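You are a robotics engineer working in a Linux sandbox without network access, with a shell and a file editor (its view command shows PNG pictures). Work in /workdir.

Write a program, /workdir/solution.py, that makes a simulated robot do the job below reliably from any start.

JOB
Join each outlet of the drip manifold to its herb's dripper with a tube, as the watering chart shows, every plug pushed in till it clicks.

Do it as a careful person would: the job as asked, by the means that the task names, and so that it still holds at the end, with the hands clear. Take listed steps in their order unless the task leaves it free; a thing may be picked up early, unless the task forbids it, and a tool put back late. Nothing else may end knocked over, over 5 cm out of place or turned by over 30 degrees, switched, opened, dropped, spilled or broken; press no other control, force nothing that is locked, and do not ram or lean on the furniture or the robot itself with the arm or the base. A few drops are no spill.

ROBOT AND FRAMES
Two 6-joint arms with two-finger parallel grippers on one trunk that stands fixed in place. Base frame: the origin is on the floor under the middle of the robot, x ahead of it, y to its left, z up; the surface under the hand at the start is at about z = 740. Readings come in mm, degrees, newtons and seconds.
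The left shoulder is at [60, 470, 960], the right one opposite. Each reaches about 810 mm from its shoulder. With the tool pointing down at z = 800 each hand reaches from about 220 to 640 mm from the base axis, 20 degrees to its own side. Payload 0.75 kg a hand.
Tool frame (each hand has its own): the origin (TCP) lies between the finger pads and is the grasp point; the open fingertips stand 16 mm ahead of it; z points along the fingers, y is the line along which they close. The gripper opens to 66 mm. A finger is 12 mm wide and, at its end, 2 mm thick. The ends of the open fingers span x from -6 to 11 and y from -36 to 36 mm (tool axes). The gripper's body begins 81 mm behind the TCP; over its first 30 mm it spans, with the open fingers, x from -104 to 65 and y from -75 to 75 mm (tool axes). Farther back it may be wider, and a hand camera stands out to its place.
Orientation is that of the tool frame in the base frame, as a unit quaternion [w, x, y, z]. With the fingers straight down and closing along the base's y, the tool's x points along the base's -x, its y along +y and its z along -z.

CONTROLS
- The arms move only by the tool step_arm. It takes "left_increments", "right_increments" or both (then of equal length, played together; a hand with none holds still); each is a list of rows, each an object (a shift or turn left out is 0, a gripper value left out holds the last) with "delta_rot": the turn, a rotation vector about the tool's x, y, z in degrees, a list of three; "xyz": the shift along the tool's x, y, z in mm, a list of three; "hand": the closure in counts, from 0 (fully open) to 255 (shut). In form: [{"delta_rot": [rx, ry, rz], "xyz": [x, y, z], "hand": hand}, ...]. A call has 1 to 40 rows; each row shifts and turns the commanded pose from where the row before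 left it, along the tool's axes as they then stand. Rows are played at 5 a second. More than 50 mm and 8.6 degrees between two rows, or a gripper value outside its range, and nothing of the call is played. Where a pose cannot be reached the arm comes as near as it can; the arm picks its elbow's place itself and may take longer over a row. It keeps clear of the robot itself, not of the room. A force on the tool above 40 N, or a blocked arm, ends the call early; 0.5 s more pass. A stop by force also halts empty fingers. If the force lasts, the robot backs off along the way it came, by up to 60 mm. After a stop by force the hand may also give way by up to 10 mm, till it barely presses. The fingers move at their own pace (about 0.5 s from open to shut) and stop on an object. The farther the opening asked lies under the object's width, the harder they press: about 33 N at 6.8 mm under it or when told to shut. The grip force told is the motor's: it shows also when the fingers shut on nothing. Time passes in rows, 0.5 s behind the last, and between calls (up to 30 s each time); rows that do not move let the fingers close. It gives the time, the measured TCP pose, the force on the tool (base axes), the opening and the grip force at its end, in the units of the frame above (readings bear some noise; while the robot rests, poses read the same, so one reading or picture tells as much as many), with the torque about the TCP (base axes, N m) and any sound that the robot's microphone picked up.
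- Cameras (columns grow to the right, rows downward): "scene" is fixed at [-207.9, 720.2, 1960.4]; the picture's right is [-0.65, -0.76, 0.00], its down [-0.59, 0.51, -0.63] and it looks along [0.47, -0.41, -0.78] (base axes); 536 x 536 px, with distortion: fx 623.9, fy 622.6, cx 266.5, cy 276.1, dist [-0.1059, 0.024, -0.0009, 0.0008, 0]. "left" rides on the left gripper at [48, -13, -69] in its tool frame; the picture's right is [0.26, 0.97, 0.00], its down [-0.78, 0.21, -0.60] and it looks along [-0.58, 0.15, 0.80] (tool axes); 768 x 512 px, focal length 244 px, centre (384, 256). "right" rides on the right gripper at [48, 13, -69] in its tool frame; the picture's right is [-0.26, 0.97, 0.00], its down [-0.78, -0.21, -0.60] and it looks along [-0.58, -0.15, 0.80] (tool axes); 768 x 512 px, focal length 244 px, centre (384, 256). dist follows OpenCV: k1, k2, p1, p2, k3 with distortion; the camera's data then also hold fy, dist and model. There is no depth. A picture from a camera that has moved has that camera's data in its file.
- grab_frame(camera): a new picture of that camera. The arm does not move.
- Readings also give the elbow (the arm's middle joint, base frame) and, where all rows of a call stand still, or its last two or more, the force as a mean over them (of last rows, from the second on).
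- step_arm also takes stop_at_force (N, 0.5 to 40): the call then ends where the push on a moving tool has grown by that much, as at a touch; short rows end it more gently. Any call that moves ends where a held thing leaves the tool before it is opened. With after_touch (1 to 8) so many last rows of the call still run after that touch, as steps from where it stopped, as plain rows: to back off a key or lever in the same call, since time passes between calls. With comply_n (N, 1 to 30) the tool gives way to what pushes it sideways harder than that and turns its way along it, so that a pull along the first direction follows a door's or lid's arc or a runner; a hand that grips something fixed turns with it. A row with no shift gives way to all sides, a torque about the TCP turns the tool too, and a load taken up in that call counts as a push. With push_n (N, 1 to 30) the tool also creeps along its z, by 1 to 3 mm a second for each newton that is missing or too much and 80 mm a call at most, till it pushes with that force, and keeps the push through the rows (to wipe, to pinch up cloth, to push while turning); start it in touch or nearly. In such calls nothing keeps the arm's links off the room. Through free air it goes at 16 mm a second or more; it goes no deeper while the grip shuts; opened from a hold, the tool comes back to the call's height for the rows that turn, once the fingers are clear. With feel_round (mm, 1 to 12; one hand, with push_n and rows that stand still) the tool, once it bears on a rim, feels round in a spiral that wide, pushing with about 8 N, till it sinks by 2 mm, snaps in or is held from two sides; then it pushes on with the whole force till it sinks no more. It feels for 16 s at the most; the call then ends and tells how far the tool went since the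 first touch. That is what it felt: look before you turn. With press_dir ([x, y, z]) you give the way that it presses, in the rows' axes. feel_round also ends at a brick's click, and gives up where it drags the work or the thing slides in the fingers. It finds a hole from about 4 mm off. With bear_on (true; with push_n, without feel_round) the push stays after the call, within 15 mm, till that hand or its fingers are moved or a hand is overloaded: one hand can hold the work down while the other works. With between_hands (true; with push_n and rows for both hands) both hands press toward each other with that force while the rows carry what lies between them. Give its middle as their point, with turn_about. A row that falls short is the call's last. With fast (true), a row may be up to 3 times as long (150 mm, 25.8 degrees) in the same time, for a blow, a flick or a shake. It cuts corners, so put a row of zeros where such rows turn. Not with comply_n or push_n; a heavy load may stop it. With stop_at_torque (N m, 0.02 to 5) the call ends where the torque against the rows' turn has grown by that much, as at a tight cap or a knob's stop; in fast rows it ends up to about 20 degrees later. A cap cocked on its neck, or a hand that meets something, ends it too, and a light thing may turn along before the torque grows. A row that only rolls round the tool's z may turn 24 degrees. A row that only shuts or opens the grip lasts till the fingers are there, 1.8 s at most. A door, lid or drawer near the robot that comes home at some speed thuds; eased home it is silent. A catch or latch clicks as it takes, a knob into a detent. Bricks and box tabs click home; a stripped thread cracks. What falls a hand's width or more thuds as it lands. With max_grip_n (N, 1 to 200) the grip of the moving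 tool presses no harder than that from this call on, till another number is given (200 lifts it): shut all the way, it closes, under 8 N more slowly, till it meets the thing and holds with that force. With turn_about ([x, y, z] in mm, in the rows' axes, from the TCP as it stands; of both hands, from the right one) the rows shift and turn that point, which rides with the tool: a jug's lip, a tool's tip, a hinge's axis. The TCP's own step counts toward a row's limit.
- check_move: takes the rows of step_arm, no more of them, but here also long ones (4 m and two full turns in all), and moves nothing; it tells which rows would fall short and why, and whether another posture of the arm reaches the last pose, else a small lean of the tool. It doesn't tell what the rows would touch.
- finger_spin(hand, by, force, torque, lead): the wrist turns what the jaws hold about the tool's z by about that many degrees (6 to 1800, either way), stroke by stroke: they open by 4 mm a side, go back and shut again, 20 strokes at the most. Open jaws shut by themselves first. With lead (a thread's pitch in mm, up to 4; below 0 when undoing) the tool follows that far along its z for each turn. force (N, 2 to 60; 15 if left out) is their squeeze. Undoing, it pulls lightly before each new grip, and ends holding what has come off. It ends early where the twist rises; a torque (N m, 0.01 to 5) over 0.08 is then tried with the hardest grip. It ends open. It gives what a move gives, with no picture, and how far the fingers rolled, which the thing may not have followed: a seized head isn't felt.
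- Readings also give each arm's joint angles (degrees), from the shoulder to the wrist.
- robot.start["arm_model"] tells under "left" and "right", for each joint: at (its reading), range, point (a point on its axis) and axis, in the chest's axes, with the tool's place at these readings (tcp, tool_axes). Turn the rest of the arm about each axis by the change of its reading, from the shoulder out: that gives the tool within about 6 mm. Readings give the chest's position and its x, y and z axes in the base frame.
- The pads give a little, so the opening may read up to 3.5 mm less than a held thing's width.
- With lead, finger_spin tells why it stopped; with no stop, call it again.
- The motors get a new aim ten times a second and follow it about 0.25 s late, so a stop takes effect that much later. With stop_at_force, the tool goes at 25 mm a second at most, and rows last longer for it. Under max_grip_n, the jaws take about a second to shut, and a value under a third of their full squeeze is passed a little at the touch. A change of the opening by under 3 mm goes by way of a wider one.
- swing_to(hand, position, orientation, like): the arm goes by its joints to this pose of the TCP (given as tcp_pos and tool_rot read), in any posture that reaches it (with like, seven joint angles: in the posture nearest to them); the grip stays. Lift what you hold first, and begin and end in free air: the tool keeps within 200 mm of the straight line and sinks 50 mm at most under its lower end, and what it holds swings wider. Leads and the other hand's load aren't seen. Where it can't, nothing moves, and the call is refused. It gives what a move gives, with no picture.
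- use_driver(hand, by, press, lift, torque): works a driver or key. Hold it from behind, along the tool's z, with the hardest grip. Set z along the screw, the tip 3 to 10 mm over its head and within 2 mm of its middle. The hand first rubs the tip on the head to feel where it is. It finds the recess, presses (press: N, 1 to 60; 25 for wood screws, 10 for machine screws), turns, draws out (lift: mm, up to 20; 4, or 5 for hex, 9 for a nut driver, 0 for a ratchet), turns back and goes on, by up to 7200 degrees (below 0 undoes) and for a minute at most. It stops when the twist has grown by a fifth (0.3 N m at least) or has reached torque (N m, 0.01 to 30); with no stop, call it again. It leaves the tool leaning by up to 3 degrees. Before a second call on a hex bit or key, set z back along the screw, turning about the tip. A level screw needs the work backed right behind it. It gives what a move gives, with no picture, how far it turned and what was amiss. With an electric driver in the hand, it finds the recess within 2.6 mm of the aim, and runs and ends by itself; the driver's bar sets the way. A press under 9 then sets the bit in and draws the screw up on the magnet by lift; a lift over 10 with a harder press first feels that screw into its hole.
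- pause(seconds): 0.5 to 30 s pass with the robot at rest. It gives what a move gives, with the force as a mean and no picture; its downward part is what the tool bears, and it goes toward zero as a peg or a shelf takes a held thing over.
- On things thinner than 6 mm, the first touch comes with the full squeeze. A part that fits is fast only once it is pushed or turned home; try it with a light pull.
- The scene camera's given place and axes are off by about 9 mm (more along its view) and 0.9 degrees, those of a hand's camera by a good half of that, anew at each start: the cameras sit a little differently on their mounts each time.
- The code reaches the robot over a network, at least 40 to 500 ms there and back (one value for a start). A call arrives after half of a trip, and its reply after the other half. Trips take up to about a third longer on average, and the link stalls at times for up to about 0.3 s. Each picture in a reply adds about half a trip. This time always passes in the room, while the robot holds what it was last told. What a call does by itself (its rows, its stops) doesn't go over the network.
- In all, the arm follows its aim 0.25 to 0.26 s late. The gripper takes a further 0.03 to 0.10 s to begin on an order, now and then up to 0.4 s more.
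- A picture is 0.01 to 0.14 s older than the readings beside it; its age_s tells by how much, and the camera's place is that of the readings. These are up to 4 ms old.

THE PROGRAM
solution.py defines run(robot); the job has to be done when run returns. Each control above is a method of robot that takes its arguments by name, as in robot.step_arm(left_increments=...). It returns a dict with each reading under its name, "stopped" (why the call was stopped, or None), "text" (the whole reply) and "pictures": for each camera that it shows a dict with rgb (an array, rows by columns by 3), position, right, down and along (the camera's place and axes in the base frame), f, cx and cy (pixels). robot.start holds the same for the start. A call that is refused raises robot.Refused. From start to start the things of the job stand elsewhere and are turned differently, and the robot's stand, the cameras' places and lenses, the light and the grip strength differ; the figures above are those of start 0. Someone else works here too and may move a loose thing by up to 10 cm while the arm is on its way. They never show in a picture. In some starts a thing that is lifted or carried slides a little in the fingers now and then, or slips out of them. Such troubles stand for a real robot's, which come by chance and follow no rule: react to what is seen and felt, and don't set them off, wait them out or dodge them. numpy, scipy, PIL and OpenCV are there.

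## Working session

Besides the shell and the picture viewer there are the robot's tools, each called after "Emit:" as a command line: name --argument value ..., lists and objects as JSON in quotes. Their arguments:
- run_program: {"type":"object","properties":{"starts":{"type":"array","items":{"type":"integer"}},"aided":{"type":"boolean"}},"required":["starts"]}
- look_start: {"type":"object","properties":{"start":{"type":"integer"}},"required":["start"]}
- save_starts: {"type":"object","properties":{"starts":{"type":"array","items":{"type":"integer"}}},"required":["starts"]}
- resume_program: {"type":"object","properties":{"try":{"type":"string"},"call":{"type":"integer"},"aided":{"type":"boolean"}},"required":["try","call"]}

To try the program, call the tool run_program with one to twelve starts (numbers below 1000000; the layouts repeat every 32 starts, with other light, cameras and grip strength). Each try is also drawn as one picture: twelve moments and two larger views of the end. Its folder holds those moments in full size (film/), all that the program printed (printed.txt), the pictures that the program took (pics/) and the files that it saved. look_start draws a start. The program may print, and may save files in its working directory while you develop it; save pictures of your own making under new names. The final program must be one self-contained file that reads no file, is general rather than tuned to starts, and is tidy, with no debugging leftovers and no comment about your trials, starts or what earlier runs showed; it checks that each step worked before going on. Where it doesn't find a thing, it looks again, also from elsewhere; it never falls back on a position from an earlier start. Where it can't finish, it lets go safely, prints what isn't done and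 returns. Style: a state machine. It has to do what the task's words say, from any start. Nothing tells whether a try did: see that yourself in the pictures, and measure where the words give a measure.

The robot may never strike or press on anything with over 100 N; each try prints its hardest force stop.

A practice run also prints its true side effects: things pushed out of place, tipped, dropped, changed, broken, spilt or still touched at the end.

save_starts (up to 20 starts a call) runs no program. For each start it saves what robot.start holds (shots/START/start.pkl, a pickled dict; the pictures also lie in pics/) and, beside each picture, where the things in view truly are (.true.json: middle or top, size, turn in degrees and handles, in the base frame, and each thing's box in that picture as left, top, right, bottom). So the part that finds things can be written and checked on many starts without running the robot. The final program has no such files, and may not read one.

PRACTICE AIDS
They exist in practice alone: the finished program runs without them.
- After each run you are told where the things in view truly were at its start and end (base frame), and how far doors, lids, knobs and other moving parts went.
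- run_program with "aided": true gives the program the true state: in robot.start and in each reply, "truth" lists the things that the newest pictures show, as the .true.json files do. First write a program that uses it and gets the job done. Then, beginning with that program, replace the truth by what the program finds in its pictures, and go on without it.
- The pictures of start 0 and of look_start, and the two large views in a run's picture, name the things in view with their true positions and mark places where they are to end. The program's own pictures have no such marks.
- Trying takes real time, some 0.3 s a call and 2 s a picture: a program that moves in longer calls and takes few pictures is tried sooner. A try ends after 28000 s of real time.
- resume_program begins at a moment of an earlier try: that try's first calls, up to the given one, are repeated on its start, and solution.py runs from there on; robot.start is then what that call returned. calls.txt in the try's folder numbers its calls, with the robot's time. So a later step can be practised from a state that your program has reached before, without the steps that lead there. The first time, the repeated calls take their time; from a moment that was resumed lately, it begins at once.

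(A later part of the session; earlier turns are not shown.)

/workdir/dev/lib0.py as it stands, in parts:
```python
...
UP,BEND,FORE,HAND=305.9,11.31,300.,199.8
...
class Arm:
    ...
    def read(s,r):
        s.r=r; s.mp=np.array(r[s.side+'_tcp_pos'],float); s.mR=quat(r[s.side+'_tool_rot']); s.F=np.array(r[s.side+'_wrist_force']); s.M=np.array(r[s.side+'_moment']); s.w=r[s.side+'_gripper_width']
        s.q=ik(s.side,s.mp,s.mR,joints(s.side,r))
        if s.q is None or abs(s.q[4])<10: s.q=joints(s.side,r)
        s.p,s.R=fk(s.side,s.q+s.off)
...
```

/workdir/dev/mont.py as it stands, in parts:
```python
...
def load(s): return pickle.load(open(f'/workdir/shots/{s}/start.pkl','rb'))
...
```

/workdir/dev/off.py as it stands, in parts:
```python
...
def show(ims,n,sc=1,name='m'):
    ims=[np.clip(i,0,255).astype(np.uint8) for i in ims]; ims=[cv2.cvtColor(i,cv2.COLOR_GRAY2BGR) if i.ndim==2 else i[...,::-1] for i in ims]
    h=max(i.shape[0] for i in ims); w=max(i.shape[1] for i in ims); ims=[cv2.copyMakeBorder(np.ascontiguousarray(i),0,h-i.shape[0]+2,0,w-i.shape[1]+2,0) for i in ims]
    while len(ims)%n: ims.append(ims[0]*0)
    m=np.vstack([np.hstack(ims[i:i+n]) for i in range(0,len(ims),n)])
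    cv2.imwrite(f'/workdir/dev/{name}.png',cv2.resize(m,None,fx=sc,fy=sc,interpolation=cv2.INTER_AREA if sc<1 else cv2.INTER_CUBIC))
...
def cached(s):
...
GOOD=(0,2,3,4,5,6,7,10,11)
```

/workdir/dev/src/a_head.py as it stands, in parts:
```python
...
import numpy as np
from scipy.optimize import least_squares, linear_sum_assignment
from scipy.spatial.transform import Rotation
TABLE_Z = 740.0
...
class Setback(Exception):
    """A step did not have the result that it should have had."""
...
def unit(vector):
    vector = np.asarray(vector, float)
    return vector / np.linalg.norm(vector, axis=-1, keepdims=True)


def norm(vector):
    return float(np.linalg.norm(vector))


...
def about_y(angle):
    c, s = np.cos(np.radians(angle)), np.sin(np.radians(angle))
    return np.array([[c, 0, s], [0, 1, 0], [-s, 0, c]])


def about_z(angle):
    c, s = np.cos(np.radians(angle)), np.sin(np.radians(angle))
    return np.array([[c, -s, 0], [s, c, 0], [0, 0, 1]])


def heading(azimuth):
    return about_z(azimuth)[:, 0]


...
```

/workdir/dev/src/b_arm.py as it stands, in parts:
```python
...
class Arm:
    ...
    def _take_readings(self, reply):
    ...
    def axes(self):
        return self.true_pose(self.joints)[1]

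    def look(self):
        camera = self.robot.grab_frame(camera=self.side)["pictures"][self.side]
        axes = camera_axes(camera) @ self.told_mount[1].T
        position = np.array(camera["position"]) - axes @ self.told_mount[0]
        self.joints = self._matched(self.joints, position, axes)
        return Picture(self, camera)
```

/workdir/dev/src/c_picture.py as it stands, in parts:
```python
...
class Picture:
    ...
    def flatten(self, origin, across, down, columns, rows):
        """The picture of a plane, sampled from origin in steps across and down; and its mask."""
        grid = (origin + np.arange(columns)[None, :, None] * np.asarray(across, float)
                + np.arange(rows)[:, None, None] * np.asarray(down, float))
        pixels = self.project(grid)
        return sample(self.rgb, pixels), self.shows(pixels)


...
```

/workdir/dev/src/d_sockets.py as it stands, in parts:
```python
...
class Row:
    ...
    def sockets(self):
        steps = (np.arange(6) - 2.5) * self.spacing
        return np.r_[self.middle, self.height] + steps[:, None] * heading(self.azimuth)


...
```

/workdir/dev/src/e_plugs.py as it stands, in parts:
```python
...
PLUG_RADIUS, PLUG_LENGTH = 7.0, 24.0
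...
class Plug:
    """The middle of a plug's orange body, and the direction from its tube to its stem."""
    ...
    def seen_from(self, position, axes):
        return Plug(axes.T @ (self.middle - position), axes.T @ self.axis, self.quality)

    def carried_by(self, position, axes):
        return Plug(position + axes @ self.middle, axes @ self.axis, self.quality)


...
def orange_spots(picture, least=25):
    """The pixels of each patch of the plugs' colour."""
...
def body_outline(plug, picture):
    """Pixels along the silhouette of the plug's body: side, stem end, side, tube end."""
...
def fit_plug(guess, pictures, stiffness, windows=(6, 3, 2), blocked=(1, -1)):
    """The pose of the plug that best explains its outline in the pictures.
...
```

View /workdir/dev/m.png

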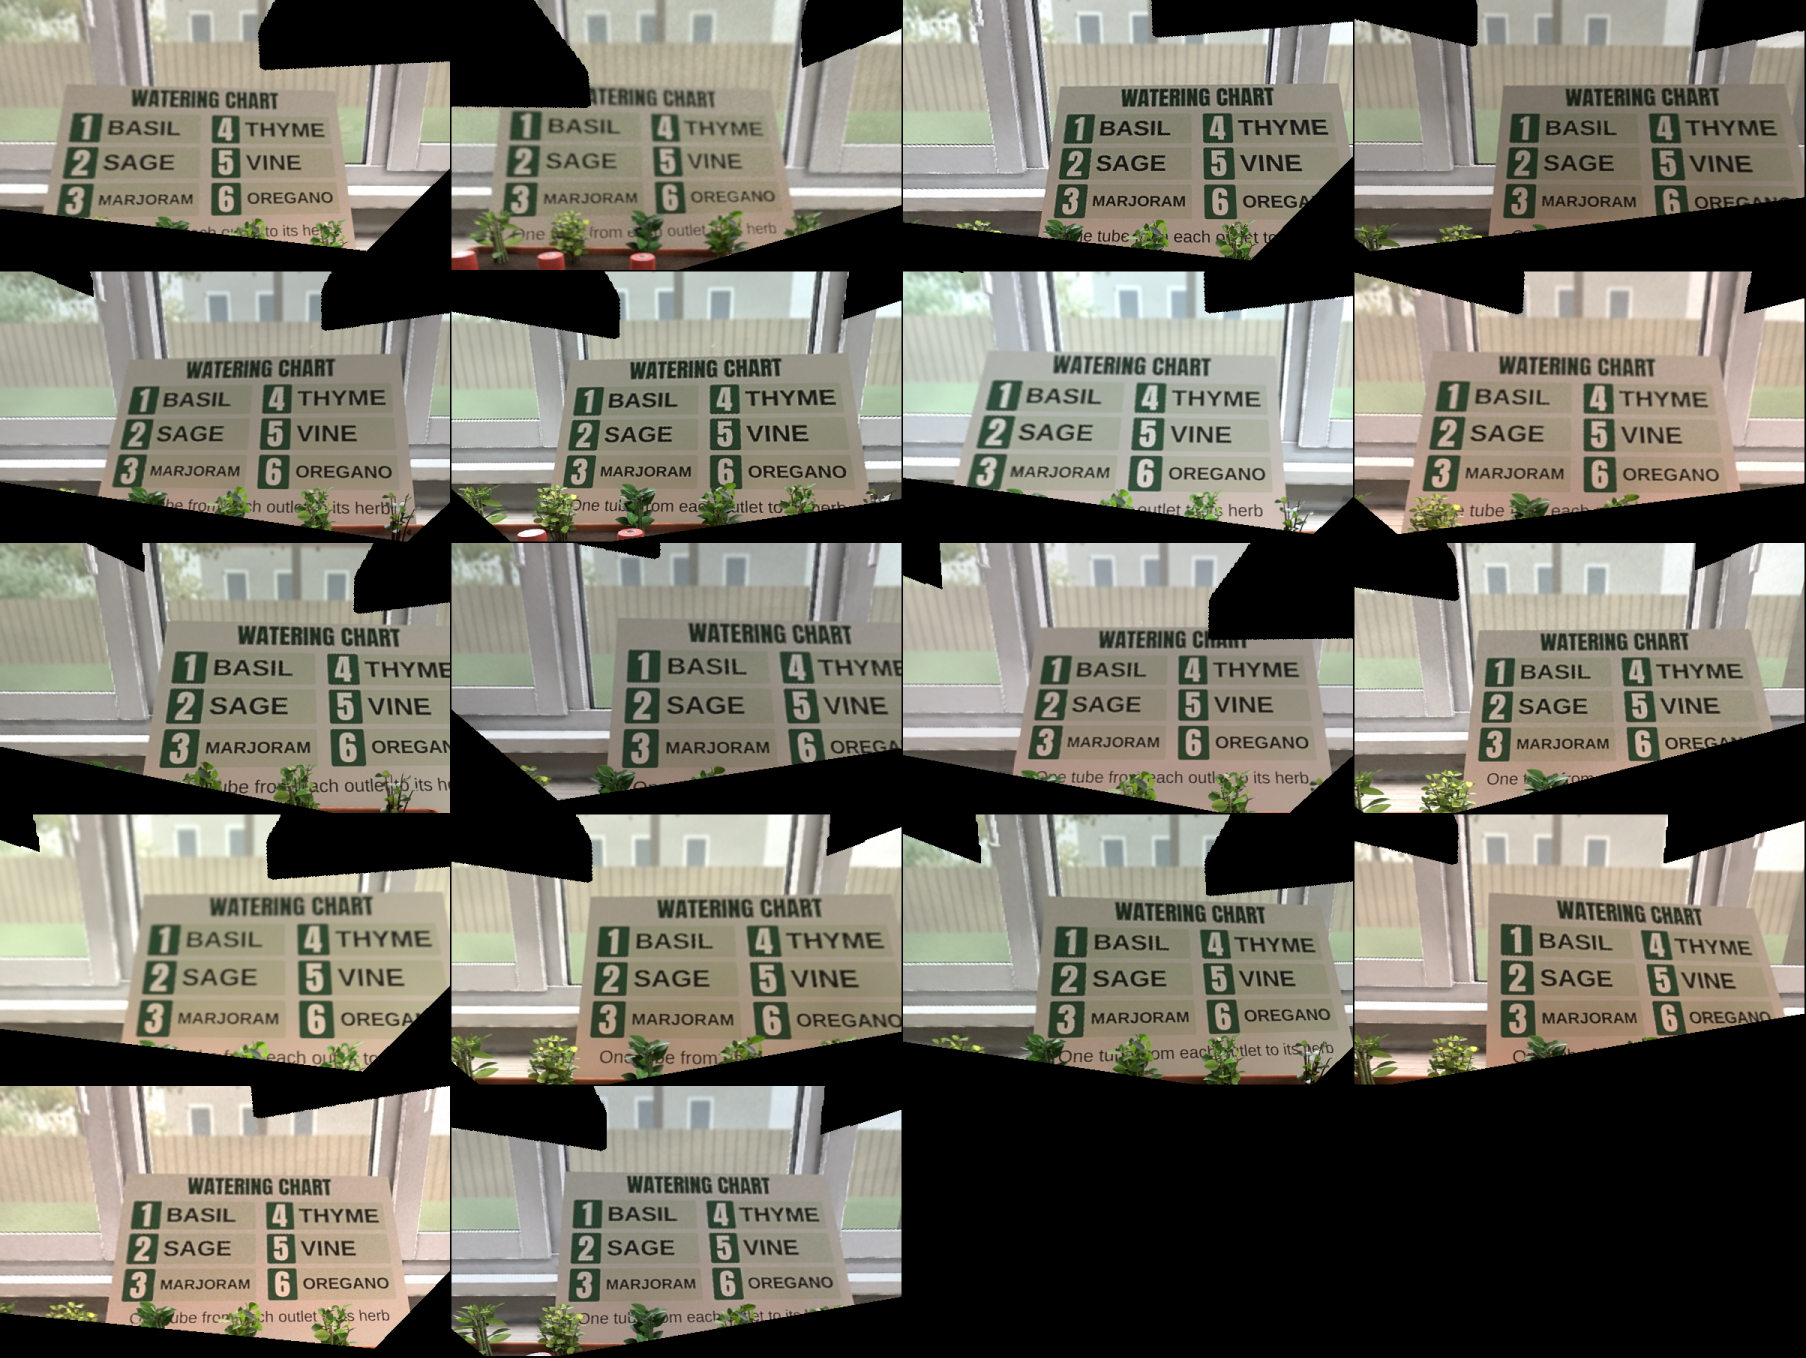

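```bash
cd /workdir; cat > dev/e.py <<'E'
exec(open('/workdir/dev/off.py').read())
from scipy.optimize import minimize
ims=[]
for s,yc in ((0,110),(3,20),(7,-20),(10,20)):
    A,P,O,Dr=cached(s)
    def fl(p,v,w=260,top=260,h=150,st=1.5):
        ac=heading(-90+v[1]); up=about_z(v[1])@about_y(v[2])@UP
        im,sh=p.flatten(np.array([v[0],yc,740.])-ac*w/2+up*top,ac*st,-up*st,int(w/st),int(h/st)); return im,sh
    def cost(v,b):
        (a,sa),(c,sc)=fl(P[4],v),fl(P[11],v); m=sa&sc
        a=cv2.GaussianBlur(a.mean(2),(0,0),b)[m]; c=cv2.GaussianBlur(c.mean(2),(0,0),b)[m]
        return -np.corrcoef(a,c)[0,1]
    v=min(([x,a,t] for x in range(600,740,10) for a in(-10,0,10) for t in (15,25)),key=lambda v:cost(v,3))
    for b in (3,1): v=minimize(cost,v,(b,),method='Nelder-Mead',options=dict(initial_simplex=np.array(v)+np.r_[np.zeros((1,3)),np.diag([6,3,3.])])).x
    print(s,v,cost(v,1),Dr.middle)
    im=fl(P[11],v,460,320,260,0.5)[0].copy()
    for i in range(0,920,40): im[:6,i]=255
    for i in range(0,520,40): im[i,:6]=255
    ims.append(im)
show(ims,2,1)
E
python dev/e.py
```

```text
0 [726.38   3.66  27.15] -0.6616573363762213 [551.12  70.59]
3 [658.36  -4.86  29.45] -0.9856915568798363 [540.79  92.43]
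7 [646.69  -2.77  28.41] -0.8896282410451831 [509.12  59.77]
10 [684.78   7.85  28.09] -0.930798566371963 [523.99  88.09]
```

View /workdir/dev/m.png

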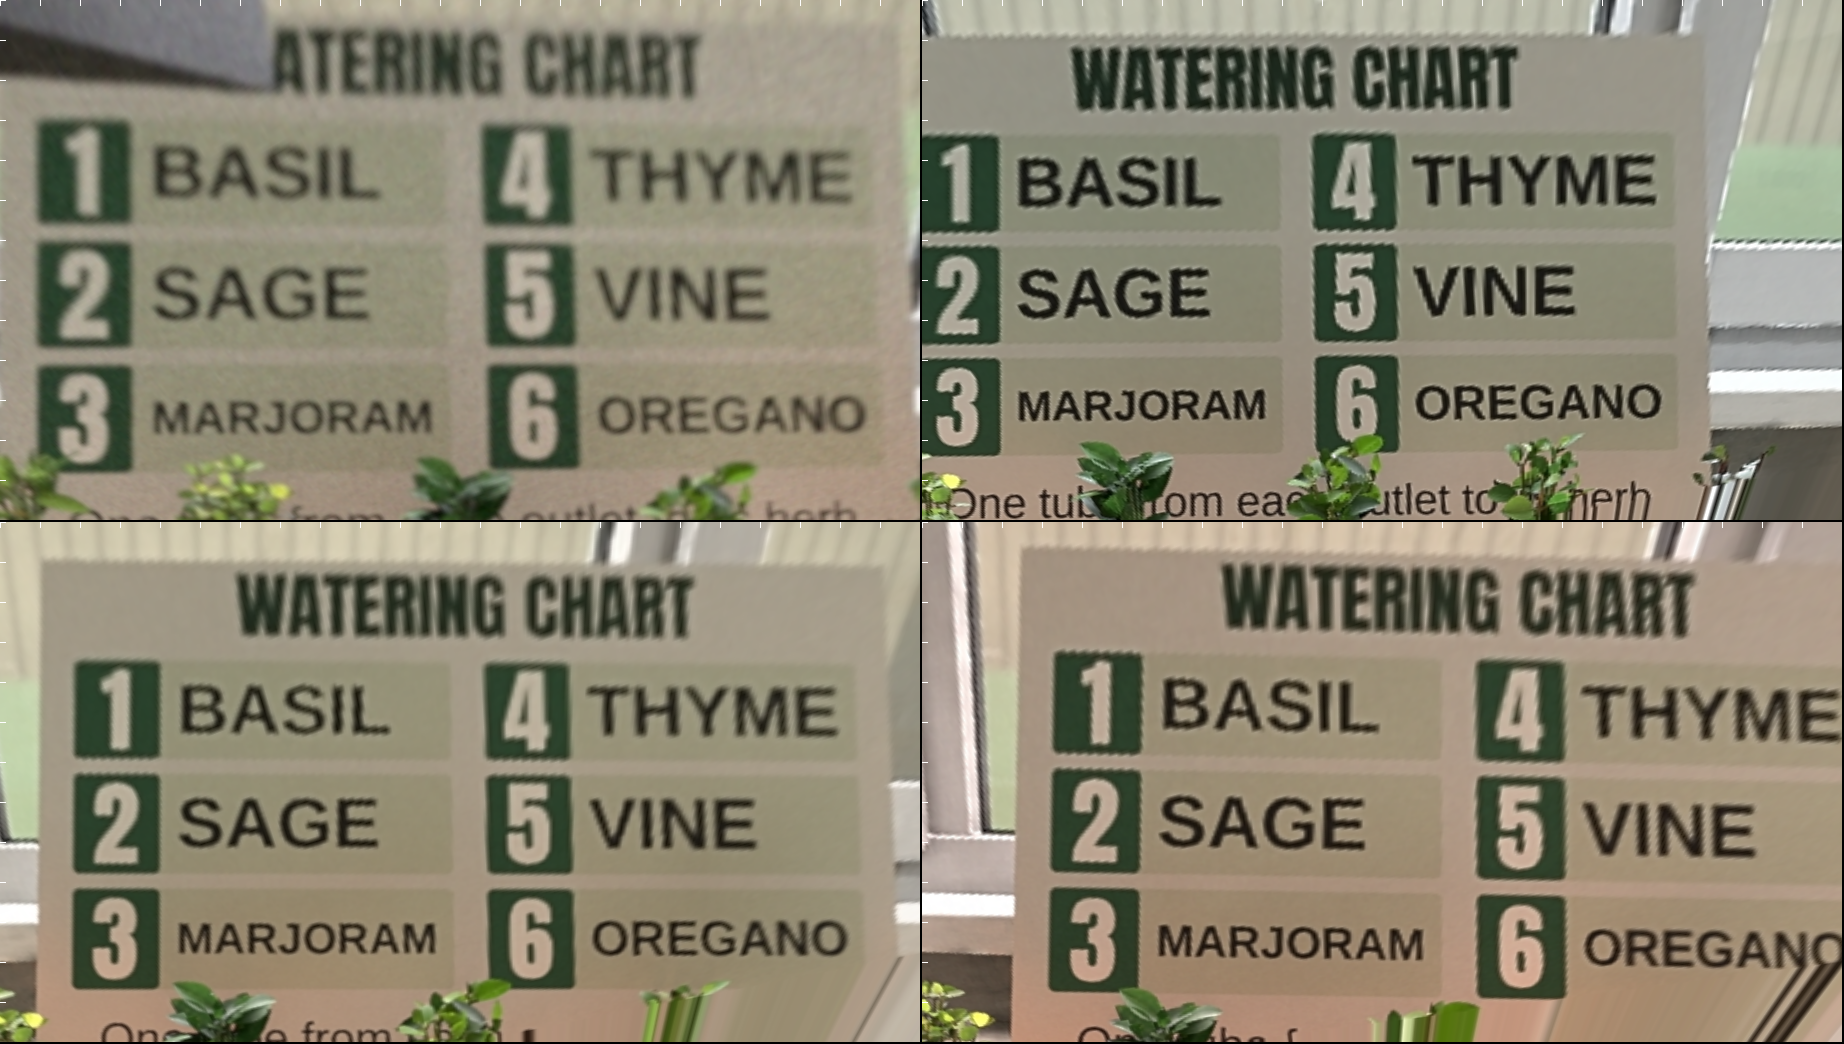

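```bash
cd /workdir; cat > dev/src/f_chart.py <<'E'
# ------------------------------------------------------------------------------------- chart

CHART_LEAN, CHART_COLUMN, CHART_LINE, CHART_TOP = 30.0, 205.0, 56.5, 250.0
TILE_WIDTH, TILE_HEIGHT, WORD_WIDTH = 42.0, 48.0, 141.0
LABEL_AHEAD, LABEL_TOP, LABEL_HEIGHT = 29.0, 802.0, 34.0


def chart_patch(picture, stand, left, top, width, height, step):
    """Grey picture of a part of the chart, measured from the top left corner of the first tile.

    stand is the x, y and azimuth of the chart's foot below that corner, and a rise of the print.
    """
    across = heading(stand[2] - 90)
    down = -about_z(stand[2]) @ about_y(CHART_LEAN) @ UP
    origin = np.r_[stand[:2], TABLE_Z] + left * across + (top - CHART_TOP - stand[3]) * down
    image, shown = picture.flatten(origin, step * across, step * down,
                                   int(width / step), int(height / step))
    return image.mean(2), shown


def chart_entries():
    """Top left corners of the numbered tiles, which run down the first column, then the second."""
    return [(column * CHART_COLUMN, line * CHART_LINE) for column in range(2) for line in range(3)]


def find_chart(picture):
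    """The stand at which the picture best shows the pattern of the six tiles."""
    step, margin = 2.0, 12.0
    width, height = CHART_COLUMN + TILE_WIDTH + 2 * margin, 3 * CHART_LINE + margin
    y, x = np.mgrid[:int(height / step), :int(width / step)] * step - margin
    pattern = np.ones(x.shape, np.float32)
    for left, top in chart_entries():
        across, down = np.abs(x - left - TILE_WIDTH / 2), np.abs(y - top - TILE_HEIGHT / 2)
        pattern[(x > left + 50) & (x < left + 160) & (down < 10)] = 0.6
        pattern[(across < TILE_WIDTH / 2) & (down < TILE_HEIGHT / 2)] = 0
        pattern[(across < 11) & (down < 21)] = 0.6
    pattern = cv2.GaussianBlur(pattern, (0, 0), 1)

    def likeness(stand, aside, above):
        grey, _ = chart_patch(picture, stand, -margin - aside, -margin - above,
                              width + 2 * aside, height + 2 * above, step)
        return cv2.matchTemplate(np.log(grey + 20), pattern, cv2.TM_CCOEFF_NORMED)

    best, aside, above = (0, None), 320, 12
    for depth in range(590, 800, 12):
        for azimuth in range(-18, 19, 6):
            _, score, _, (column, line) = cv2.minMaxLoc(likeness([depth, 240, azimuth, 0], aside, above))
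            foot = [depth, 240] + (column * step - aside) * heading(azimuth - 90)[:2]
            if score > best[0]:
                best = (score, np.r_[foot, azimuth, above - line * step])
    if best[0] < 0.5:
        raise Setback("the chart is not in sight")
    simplex = best[1] + np.vstack([np.zeros(4), 3 * np.eye(4)])
    return minimize(lambda stand: -likeness(stand, 0, 0)[0, 0], best[1], method="Nelder-Mead",
                    options={"initial_simplex": simplex, "xatol": 0.2, "fatol": 1e-3}).x


def chart_words(picture, stand):
    """The word beside each number, cut out with a small border."""
    words = []
    for left, top in chart_entries():
        grey, shown = chart_patch(picture, stand, left + TILE_WIDTH + 3, top + 4,
                                  WORD_WIDTH, TILE_HEIGHT - 8, 0.5)
        paper = np.percentile(grey, 80)
        ink = grey < (paper + np.percentile(grey, 3)) / 2
        lines = np.flatnonzero(ink.mean(1) > 0.35 * ink.mean(1).max())
        if not shown.all() or len(lines) < 15:
            raise Setback("a word of the chart is hidden")
        columns = np.flatnonzero(ink[lines[0]:lines[-1]].mean(0) > 0.1)
        word = grey[lines[0]:lines[-1] + 1, columns[0]:columns[-1] + 1]
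        words.append(np.pad(word, len(word) // 5, constant_values=paper))
    return words


def label_scores(words, picture, drippers):
    """How well each word of the chart matches the label under each dripper."""
    across, step = heading(drippers.azimuth), 0.5
    width = drippers.spacing + 12
    scores = np.zeros((len(words), 6))
    for number, top in enumerate(drippers.sockets()):
        origin = np.r_[top[:2], LABEL_TOP] + LABEL_AHEAD * np.cross(across, UP) - width / 2 * across
        label = picture.flatten(origin, step * across, -step * UP, int(width / step),
                                int(LABEL_HEIGHT / step))[0].mean(2)
        for index, word in enumerate(words):
            for columns in np.geomspace(0.6, 1.05, 22) * drippers.spacing / step:
                for squash in (0.85, 1.0):
                    size = int(columns), int(columns * squash * word.shape[0] / word.shape[1])
                    if size[1] < len(label):
                        scaled = cv2.GaussianBlur(cv2.resize(word, size, interpolation=cv2.INTER_AREA),
                                                  (0, 0), 1.0)
                        match = cv2.matchTemplate(label, scaled, cv2.TM_CCOEFF_NORMED).max()
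                        scores[index, number] = max(scores[index, number], match)
    return scores


def read_chart(chart_picture, label_pictures, drippers):
    """For each outlet, the number of the dripper that the chart names for it."""
    words = chart_words(chart_picture, find_chart(chart_picture))
    scores = np.max([label_scores(words, picture, drippers) for picture in label_pictures], 0)
    outlets, partners = linear_sum_assignment(scores, maximize=True)
    paired = scores[:, partners]
    lead = np.add.outer(paired.diagonal(), paired.diagonal()) - paired - paired.T + np.eye(6)
    if lead.min() < 0.12 or np.median(paired.diagonal()) < 0.7:
        raise Setback("the words of the chart do not clearly match the labels")
    return dict(zip(outlets.tolist(), partners.tolist()))


E
sed -i 's/import least_squares, linear_sum_assignment/import least_squares, linear_sum_assignment, minimize/' dev/src/a_head.py
cat > dev/e.py <<'E'
exec(open('/workdir/dev/off.py').read())
ims=[]
for s in GOOD:
    A,P,O,Dr=cached(s)
    for i in (4,11):
        t=time.time()
        try:
            st=find_chart(P[i]); W=chart_words(P[i],st)
        except Setback as e: print(s,i,e); continue
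        t1=time.time()-t
        sc=np.max([label_scores(W,P[k],Dr) for k in (3,10)],0)
        o,p=linear_sum_assignment(sc,maximize=True); pr=sc[:,p]
        lead=np.add.outer(pr.diagonal(),pr.diagonal())-pr-pr.T+np.eye(6)
        print(s,i,st,p+1,pr.diagonal(),'lead %.2f'%lead.min(),'t %.1f %.1f'%(t1,time.time()-t))
        ims+=W
show(ims,6,1)
E
python dev/e.py
```

```text
0 4 [669.56 293.2    4.59   3.58] [3 1 5 2 6 4] [0.97 0.89 0.86 0.87 0.83 0.87] lead 0.48 t 0.9 2.2
0 11 [663.98 295.99   6.22   7.45] [3 1 5 2 6 4] [0.96 0.89 0.9  0.9  0.88 0.92] lead 0.45 t 0.9 2.3
2 4 a word of the chart is hidden
2 11 a word of the chart is hidden
3 4 [684.83 258.23  -4.45   5.65] [3 1 5 2 6 4] [0.93 0.87 0.86 0.85 0.96 0.89] lead 0.50 t 1.0 2.5
3 11 [686.88 256.16  -4.56   4.8 ] [3 1 5 2 6 4] [0.95 0.87 0.87 0.88 0.95 0.86] lead 0.50 t 0.9 2.3
4 4 [648.76 312.9   -0.13   6.5 ] [3 1 5 2 6 4] [0.93 0.93 0.86 0.92 0.96 0.88] lead 0.52 t 0.9 2.4
4 11 [650.6  313.29  -0.31   4.75] [3 1 5 2 6 4] [0.93 0.93 0.85 0.92 0.95 0.88] lead 0.54 t 0.9 2.4
5 4 [627.97 187.79   2.54   3.42] [3 1 5 2 6 4] [0.94 0.89 0.87 0.85 0.95 0.88] lead 0.56 t 1.0 2.4
5 11 a word of the chart is hidden
6 4 [675.19 226.14  -1.26   5.85] [3 1 5 2 6 4] [0.93 0.94 0.83 0.93 0.96 0.87] lead 0.54 t 0.9 2.2
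6 11 a word of the chart is hidden
7 4 a word of the chart is hidden
7 11 a word of the chart is hidden
10 4 [644.99 178.07   6.9    2.78] [3 1 5 2 6 4] [0.93 0.89 0.86 0.93 0.94 0.87] lead 0.51 t 0.9 2.4
10 11 a word of the chart is hidden
11 4 [684.04 224.16   2.06   5.81] [3 1 5 2 6 4] [0.93 0.87 0.87 0.93 0.93 0.88] lead 0.48 t 1.0 2.5
11 11 [678.51 222.24   4.04   6.55] [3 1 5 2 6 4] [0.94 0.87 0.85 0.92 0.94 0.88] lead 0.49 t 1.0 2.4
```

```bash
cd /workdir; python - <<'E'
import json,glob
for s in (3,):
    for f in glob.glob(f'shots/{s}/pics/*.true.json')+glob.glob(f'shots/{s}/*.true.json'):
        d=json.load(open(f)); print(f,[ (t['name']) for t in (d if isinstance(d,list) else d.get('things',[]))][:20])
E
cat > dev/e.py <<'E'
exec(open('/workdir/dev/off.py').read())
A,P,O,Dr=cached(3)
ims=[]
def fl(p,row,z,w,f,b):
    ac=heading(row.azimuth); fw=-np.cross(ac,UP)
    im=p.flatten(np.r_[row.middle,z]-ac*w+fw*b,ac*.5,-fw*.5,4*w,2*(f+b))[0].copy()
    for i in range(0,4*w,40): im[:8,i]=(0,0,255)
    for i in range(0,2*(f+b),40): im[i,:]=im[i,:]*.5+(0,0,128)
    return im
for z in (800,810):
    for i in (9,5): ims.append(fl(P[i],Dr,z,260,60,120))
for i,z in ((7,745),(0,745),(7,775),(0,775)): ims.append(fl(P[i],O,z,200,80,80))
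show(ims,2,.9)
E
python dev/e.py
```

```text
shots/3/pics/000_scene.true.json ['drip tube', 'tube plug', 'tube plug', 'drip tube', 'tube plug', 'tube plug', 'drip tube', 'tube plug', 'tube plug', 'drip tube', 'tube plug', 'tube plug', 'drip tube', 'tube plug', 'tube plug', 'drip tube']
shots/3/pics/000_right.true.json ['drip tube', 'tube plug', 'tube plug', 'drip tube', 'tube plug', 'tube plug', 'drip tube', 'tube plug', 'tube plug', 'drip tube', 'tube plug', 'tube plug', 'drip tube', 'tube plug', 'tube plug', 'drip tube']
shots/3/pics/000_left.true.json ['drip tube', 'tube plug', 'tube plug', 'drip tube', 'tube plug', 'tube plug', 'drip tube', 'tube plug', 'tube plug', 'drip tube', 'tube plug', 'tube plug', 'drip tube', 'tube plug', 'tube plug', 'drip tube']
```

View /workdir/dev/m.png

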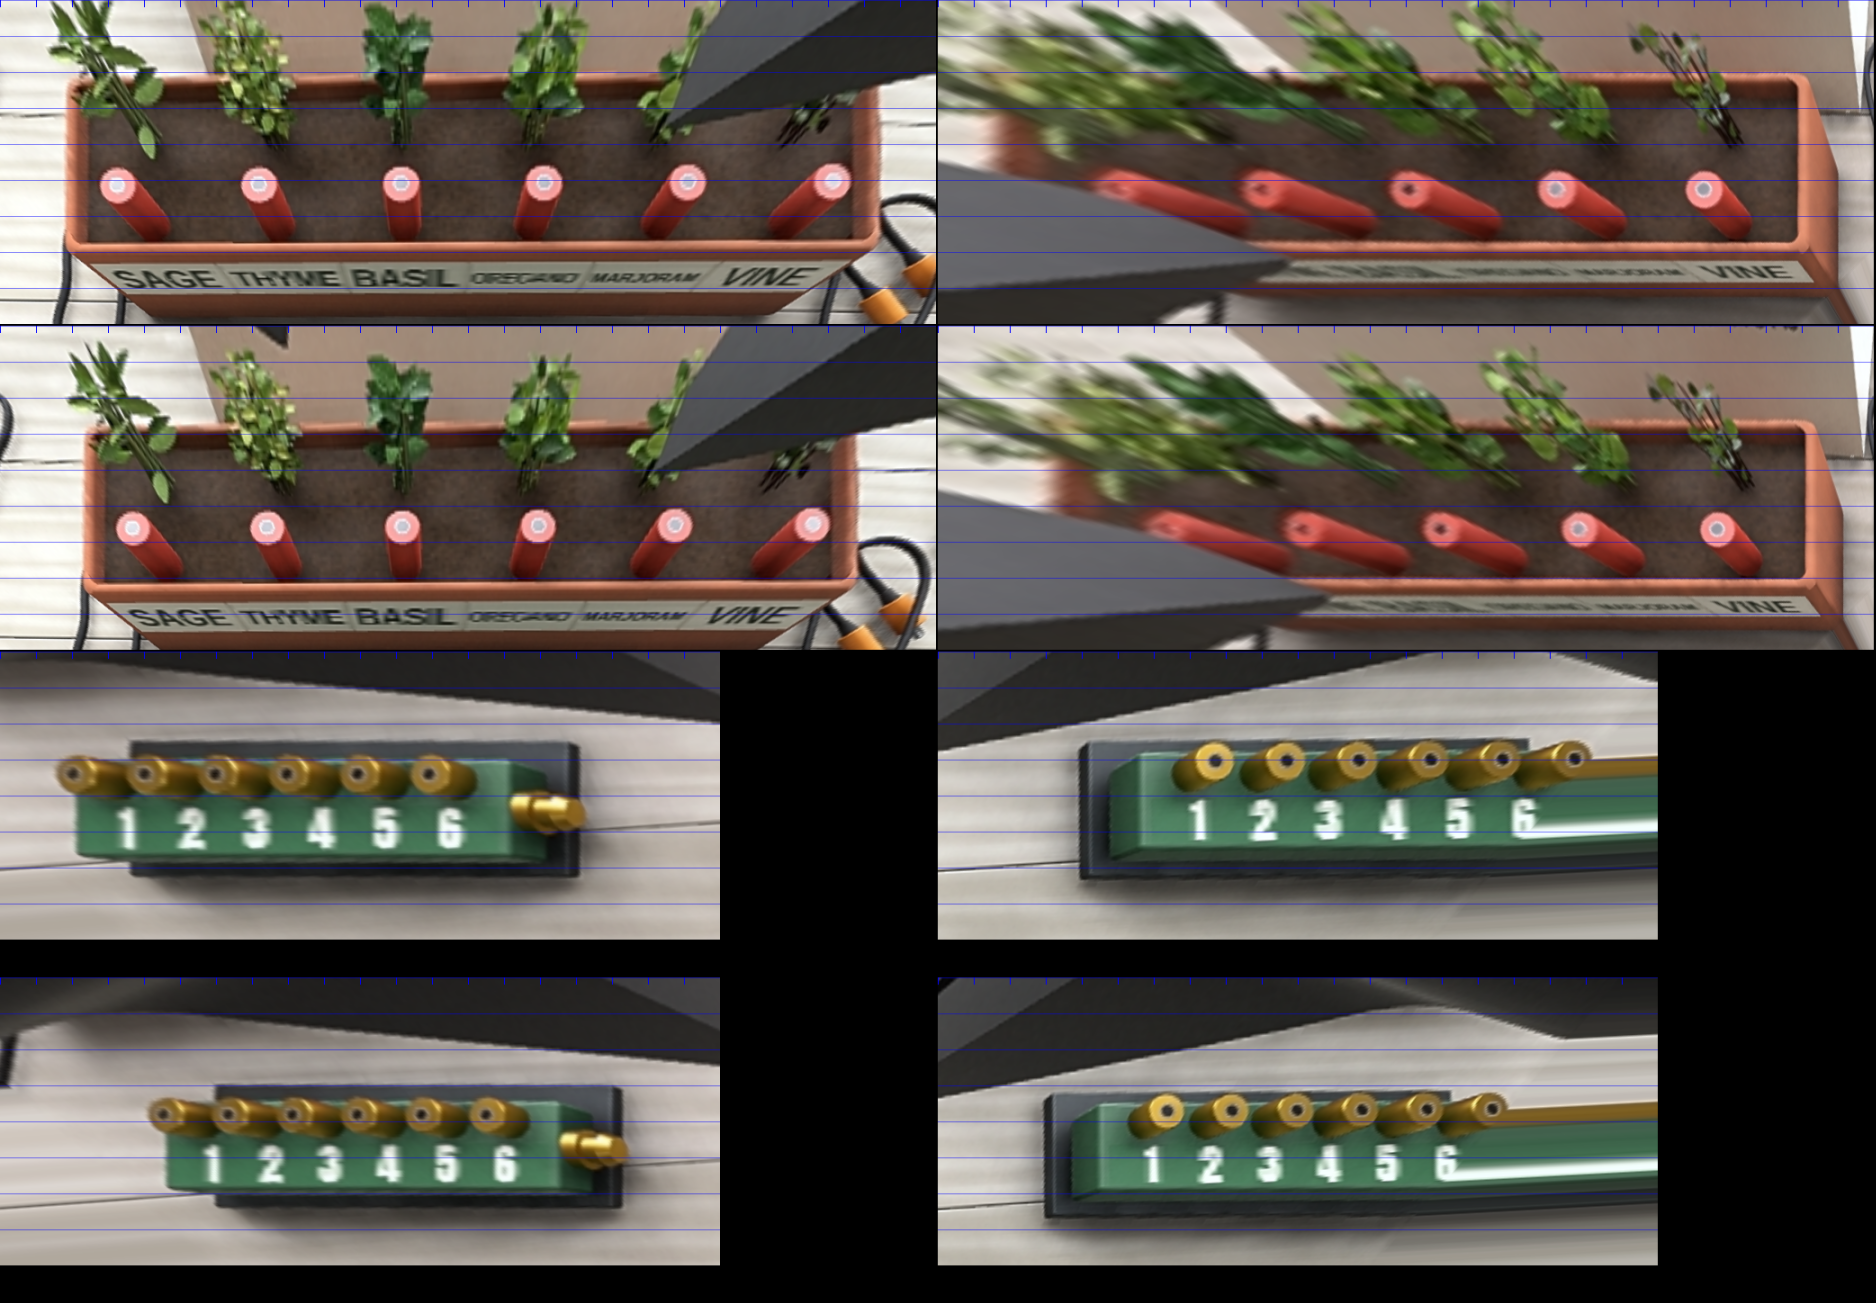

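```bash
cd /workdir; cat >> dev/src/e_plugs.py <<'E'
def plugs_in_air(picture, expected, reach):
    """The plugs within reach of the expected one that point about as it does, the nearest first."""
    plugs = []
    for pixels in orange_spots(picture, 60):
        rays = picture.ray(pixels)
        sight = unit(rays.mean(0))
        solid_angle = ((rays @ picture.axes[:, 2]) ** 3).sum() / picture.focal ** 2
        endwise = abs(sight @ expected.axis)
        area = PLUG_RADIUS * (2 * PLUG_LENGTH * (1 - endwise ** 2) ** 0.5 + np.pi * PLUG_RADIUS * endwise)
        distance = (area / solid_angle) ** 0.5
        guess = Plug(picture.position + distance * sight, expected.axis)
        if norm(guess.middle - expected.middle) < reach + 0.25 * distance:
            plug = fit_plug(guess, [picture], lambda plug: 6 * (plug.axis - expected.axis))
            if plug.quality > 0.55 and norm(plug.middle - expected.middle) < reach:
                plugs.append(plug)
    return sorted(plugs, key=lambda plug: norm(plug.middle - expected.middle) / plug.quality)


def plug_in_hand(picture, expected):
    """The pose in the tool frame of the plug between the shut fingers, from that expected."""
    pose = picture.tool_position, picture.tool_axes

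    def flat_between_pads(plug):
        own = plug.seen_from(*pose)
        return np.r_[5 * own.middle[1], 150 * own.axis[1], 8 * (own.axis - expected.axis),
                     0.1 * (own.middle - expected.middle)]

    near_finger = (1 if picture.arm.mount[0][1] > 0 else -1,)
    return fit_plug(expected.carried_by(*pose), [picture], flat_between_pads, (12, 6, 3, 2),
                    near_finger).seen_from(*pose)


E
cat > dev/e.py <<'E'
exec(open('/workdir/dev/off.py').read())
A,P,O,Dr=cached(0)
LOG,_=pickle.load(open('/workdir/runs/017_start0/log.pkl','rb'))
def pic(i):
    r=LOG[i]; k=list(r['pictures'])[0]; a=A[k]; a._take_readings(r['reading']); a.robot.pic=r['pictures'][k]; p=a.look(); p.truth=[t for t in r['truth'] if t['name']=='tube plug']; return p
def draw(p,plug,sc=4,h=55):
    o=body_outline(plug,p); c=np.round(o.mean(0)).astype(int); c=np.clip(c,h,p.size-h)
    im=cv2.resize(p.rgb[c[1]-h:c[1]+h,c[0]-h:c[0]+h],None,fx=sc,fy=sc,interpolation=cv2.INTER_CUBIC)
    for q in (o-c+h+.5)*sc-.5: cv2.circle(im,tuple(np.round(q).astype(int).tolist()),1,(0,255,255),-1)
    return im[::-1,::-1]
ims=[]
for i in (11,12,13,14,27,28,29):
    p=pic(i); t=min(p.truth,key=lambda t:norm(np.array(t['centre'])-p.tool_position)+1000*(t['centre'][2]<860))
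    pl=plugs_in_air(p,Plug(np.array(t['centre'],float),-UP),80)
    if pl: print(i,t['centre'],t['tilt'],t['yaw'],pl[0].middle-t['centre'],pl[0].axis,pl[0].quality,norm(pl[0].middle-p.position)); ims.append(draw(p,pl[0]))
for i in (15,16,18,19):
    p=pic(i); t=min(p.truth,key=lambda t:norm(np.array(t['centre'])-p.tool_position))
    pl=plug_in_hand(p,Plug(np.array([8.6,0,10.5]),unit([.766,0,.643])))
    w=pl.carried_by(p.tool_position,p.tool_axes)
    print(i,t['centre'],t['tilt'],t['yaw'],w.middle-t['centre'],w.axis,pl.middle,np.degrees(np.arctan2(pl.axis[0],pl.axis[2])),pl.quality); ims.append(draw(p,w))
print(Dr.sockets()[3])
show(ims,4,1)
E
python dev/e.py
```

```text
11 [356.0, 12.0, 907.0] 2 -58.0 [14.03  7.95 -1.32] [-0.05  0.08 -1.  ] 0.9166666666666666 299.7924256859781
12 [357.0, 12.0, 907.0] 2 -58.0 [9.2  2.91 1.01] [ 0.1   0.07 -0.99] 0.8611111111111112 166.14750734508692
13 [357.0, 12.0, 907.0] 2 -58.0 [ 4.52 -3.56  1.39] [-0.14 -0.21 -0.97] 0.6666666666666666 112.19026784046672
14 [357.0, 12.0, 907.0] 2 -58.0 [ 5.79 -2.84  1.2 ] [-0.09 -0.11 -0.99] 0.6944444444444444 90.3583978678732
27 [381.0, 22.0, 907.0] 17 1.0 [17.91  2.14 -0.75] [-0.    0.29 -0.96] 0.8333333333333334 174.14801011768282
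28 [391.0, 30.0, 905.0] 16 -3.0 [12.33 -0.95 -0.19] [-0.08  0.26 -0.96] 0.8611111111111112 135.27067474898513
29 [424.0, 59.0, 899.0] 14 -19.0 [11.11 -0.85 -0.49] [-0.14  0.2  -0.97] 0.9444444444444444 139.93766319654145
15 [356.0, 13.0, 907.0] 3 -58.0 [ 5.28 -2.48  1.82] [-0.1  -0.1  -0.99] [ 2.6  -0.49 10.52] 57.088440563503426 0.6388888888888888
16 [545.0, 43.0, 876.0] 3 -53.0 [ 6.31 -3.31  0.19] [-0.04  0.   -1.  ] [ 1.99 -0.9  12.52] 50.68997335346193 0.5555555555555556
18 [542.0, 39.0, 843.0] 2 -53.0 [ 6.11 -3.63  0.8 ] [-0.05 -0.05 -1.  ] [ 2.26 -0.69 11.56] 52.94127899612589 0.6666666666666666
19 [545.0, 42.0, 830.0] 3 -52.0 [ 6.22 -3.85  1.08] [ 0.04  0.01 -1.  ] [ 1.76 -0.87 11.84] 50.281649891572286 0.6388888888888888
[549.2   34.64 819.  ]
```

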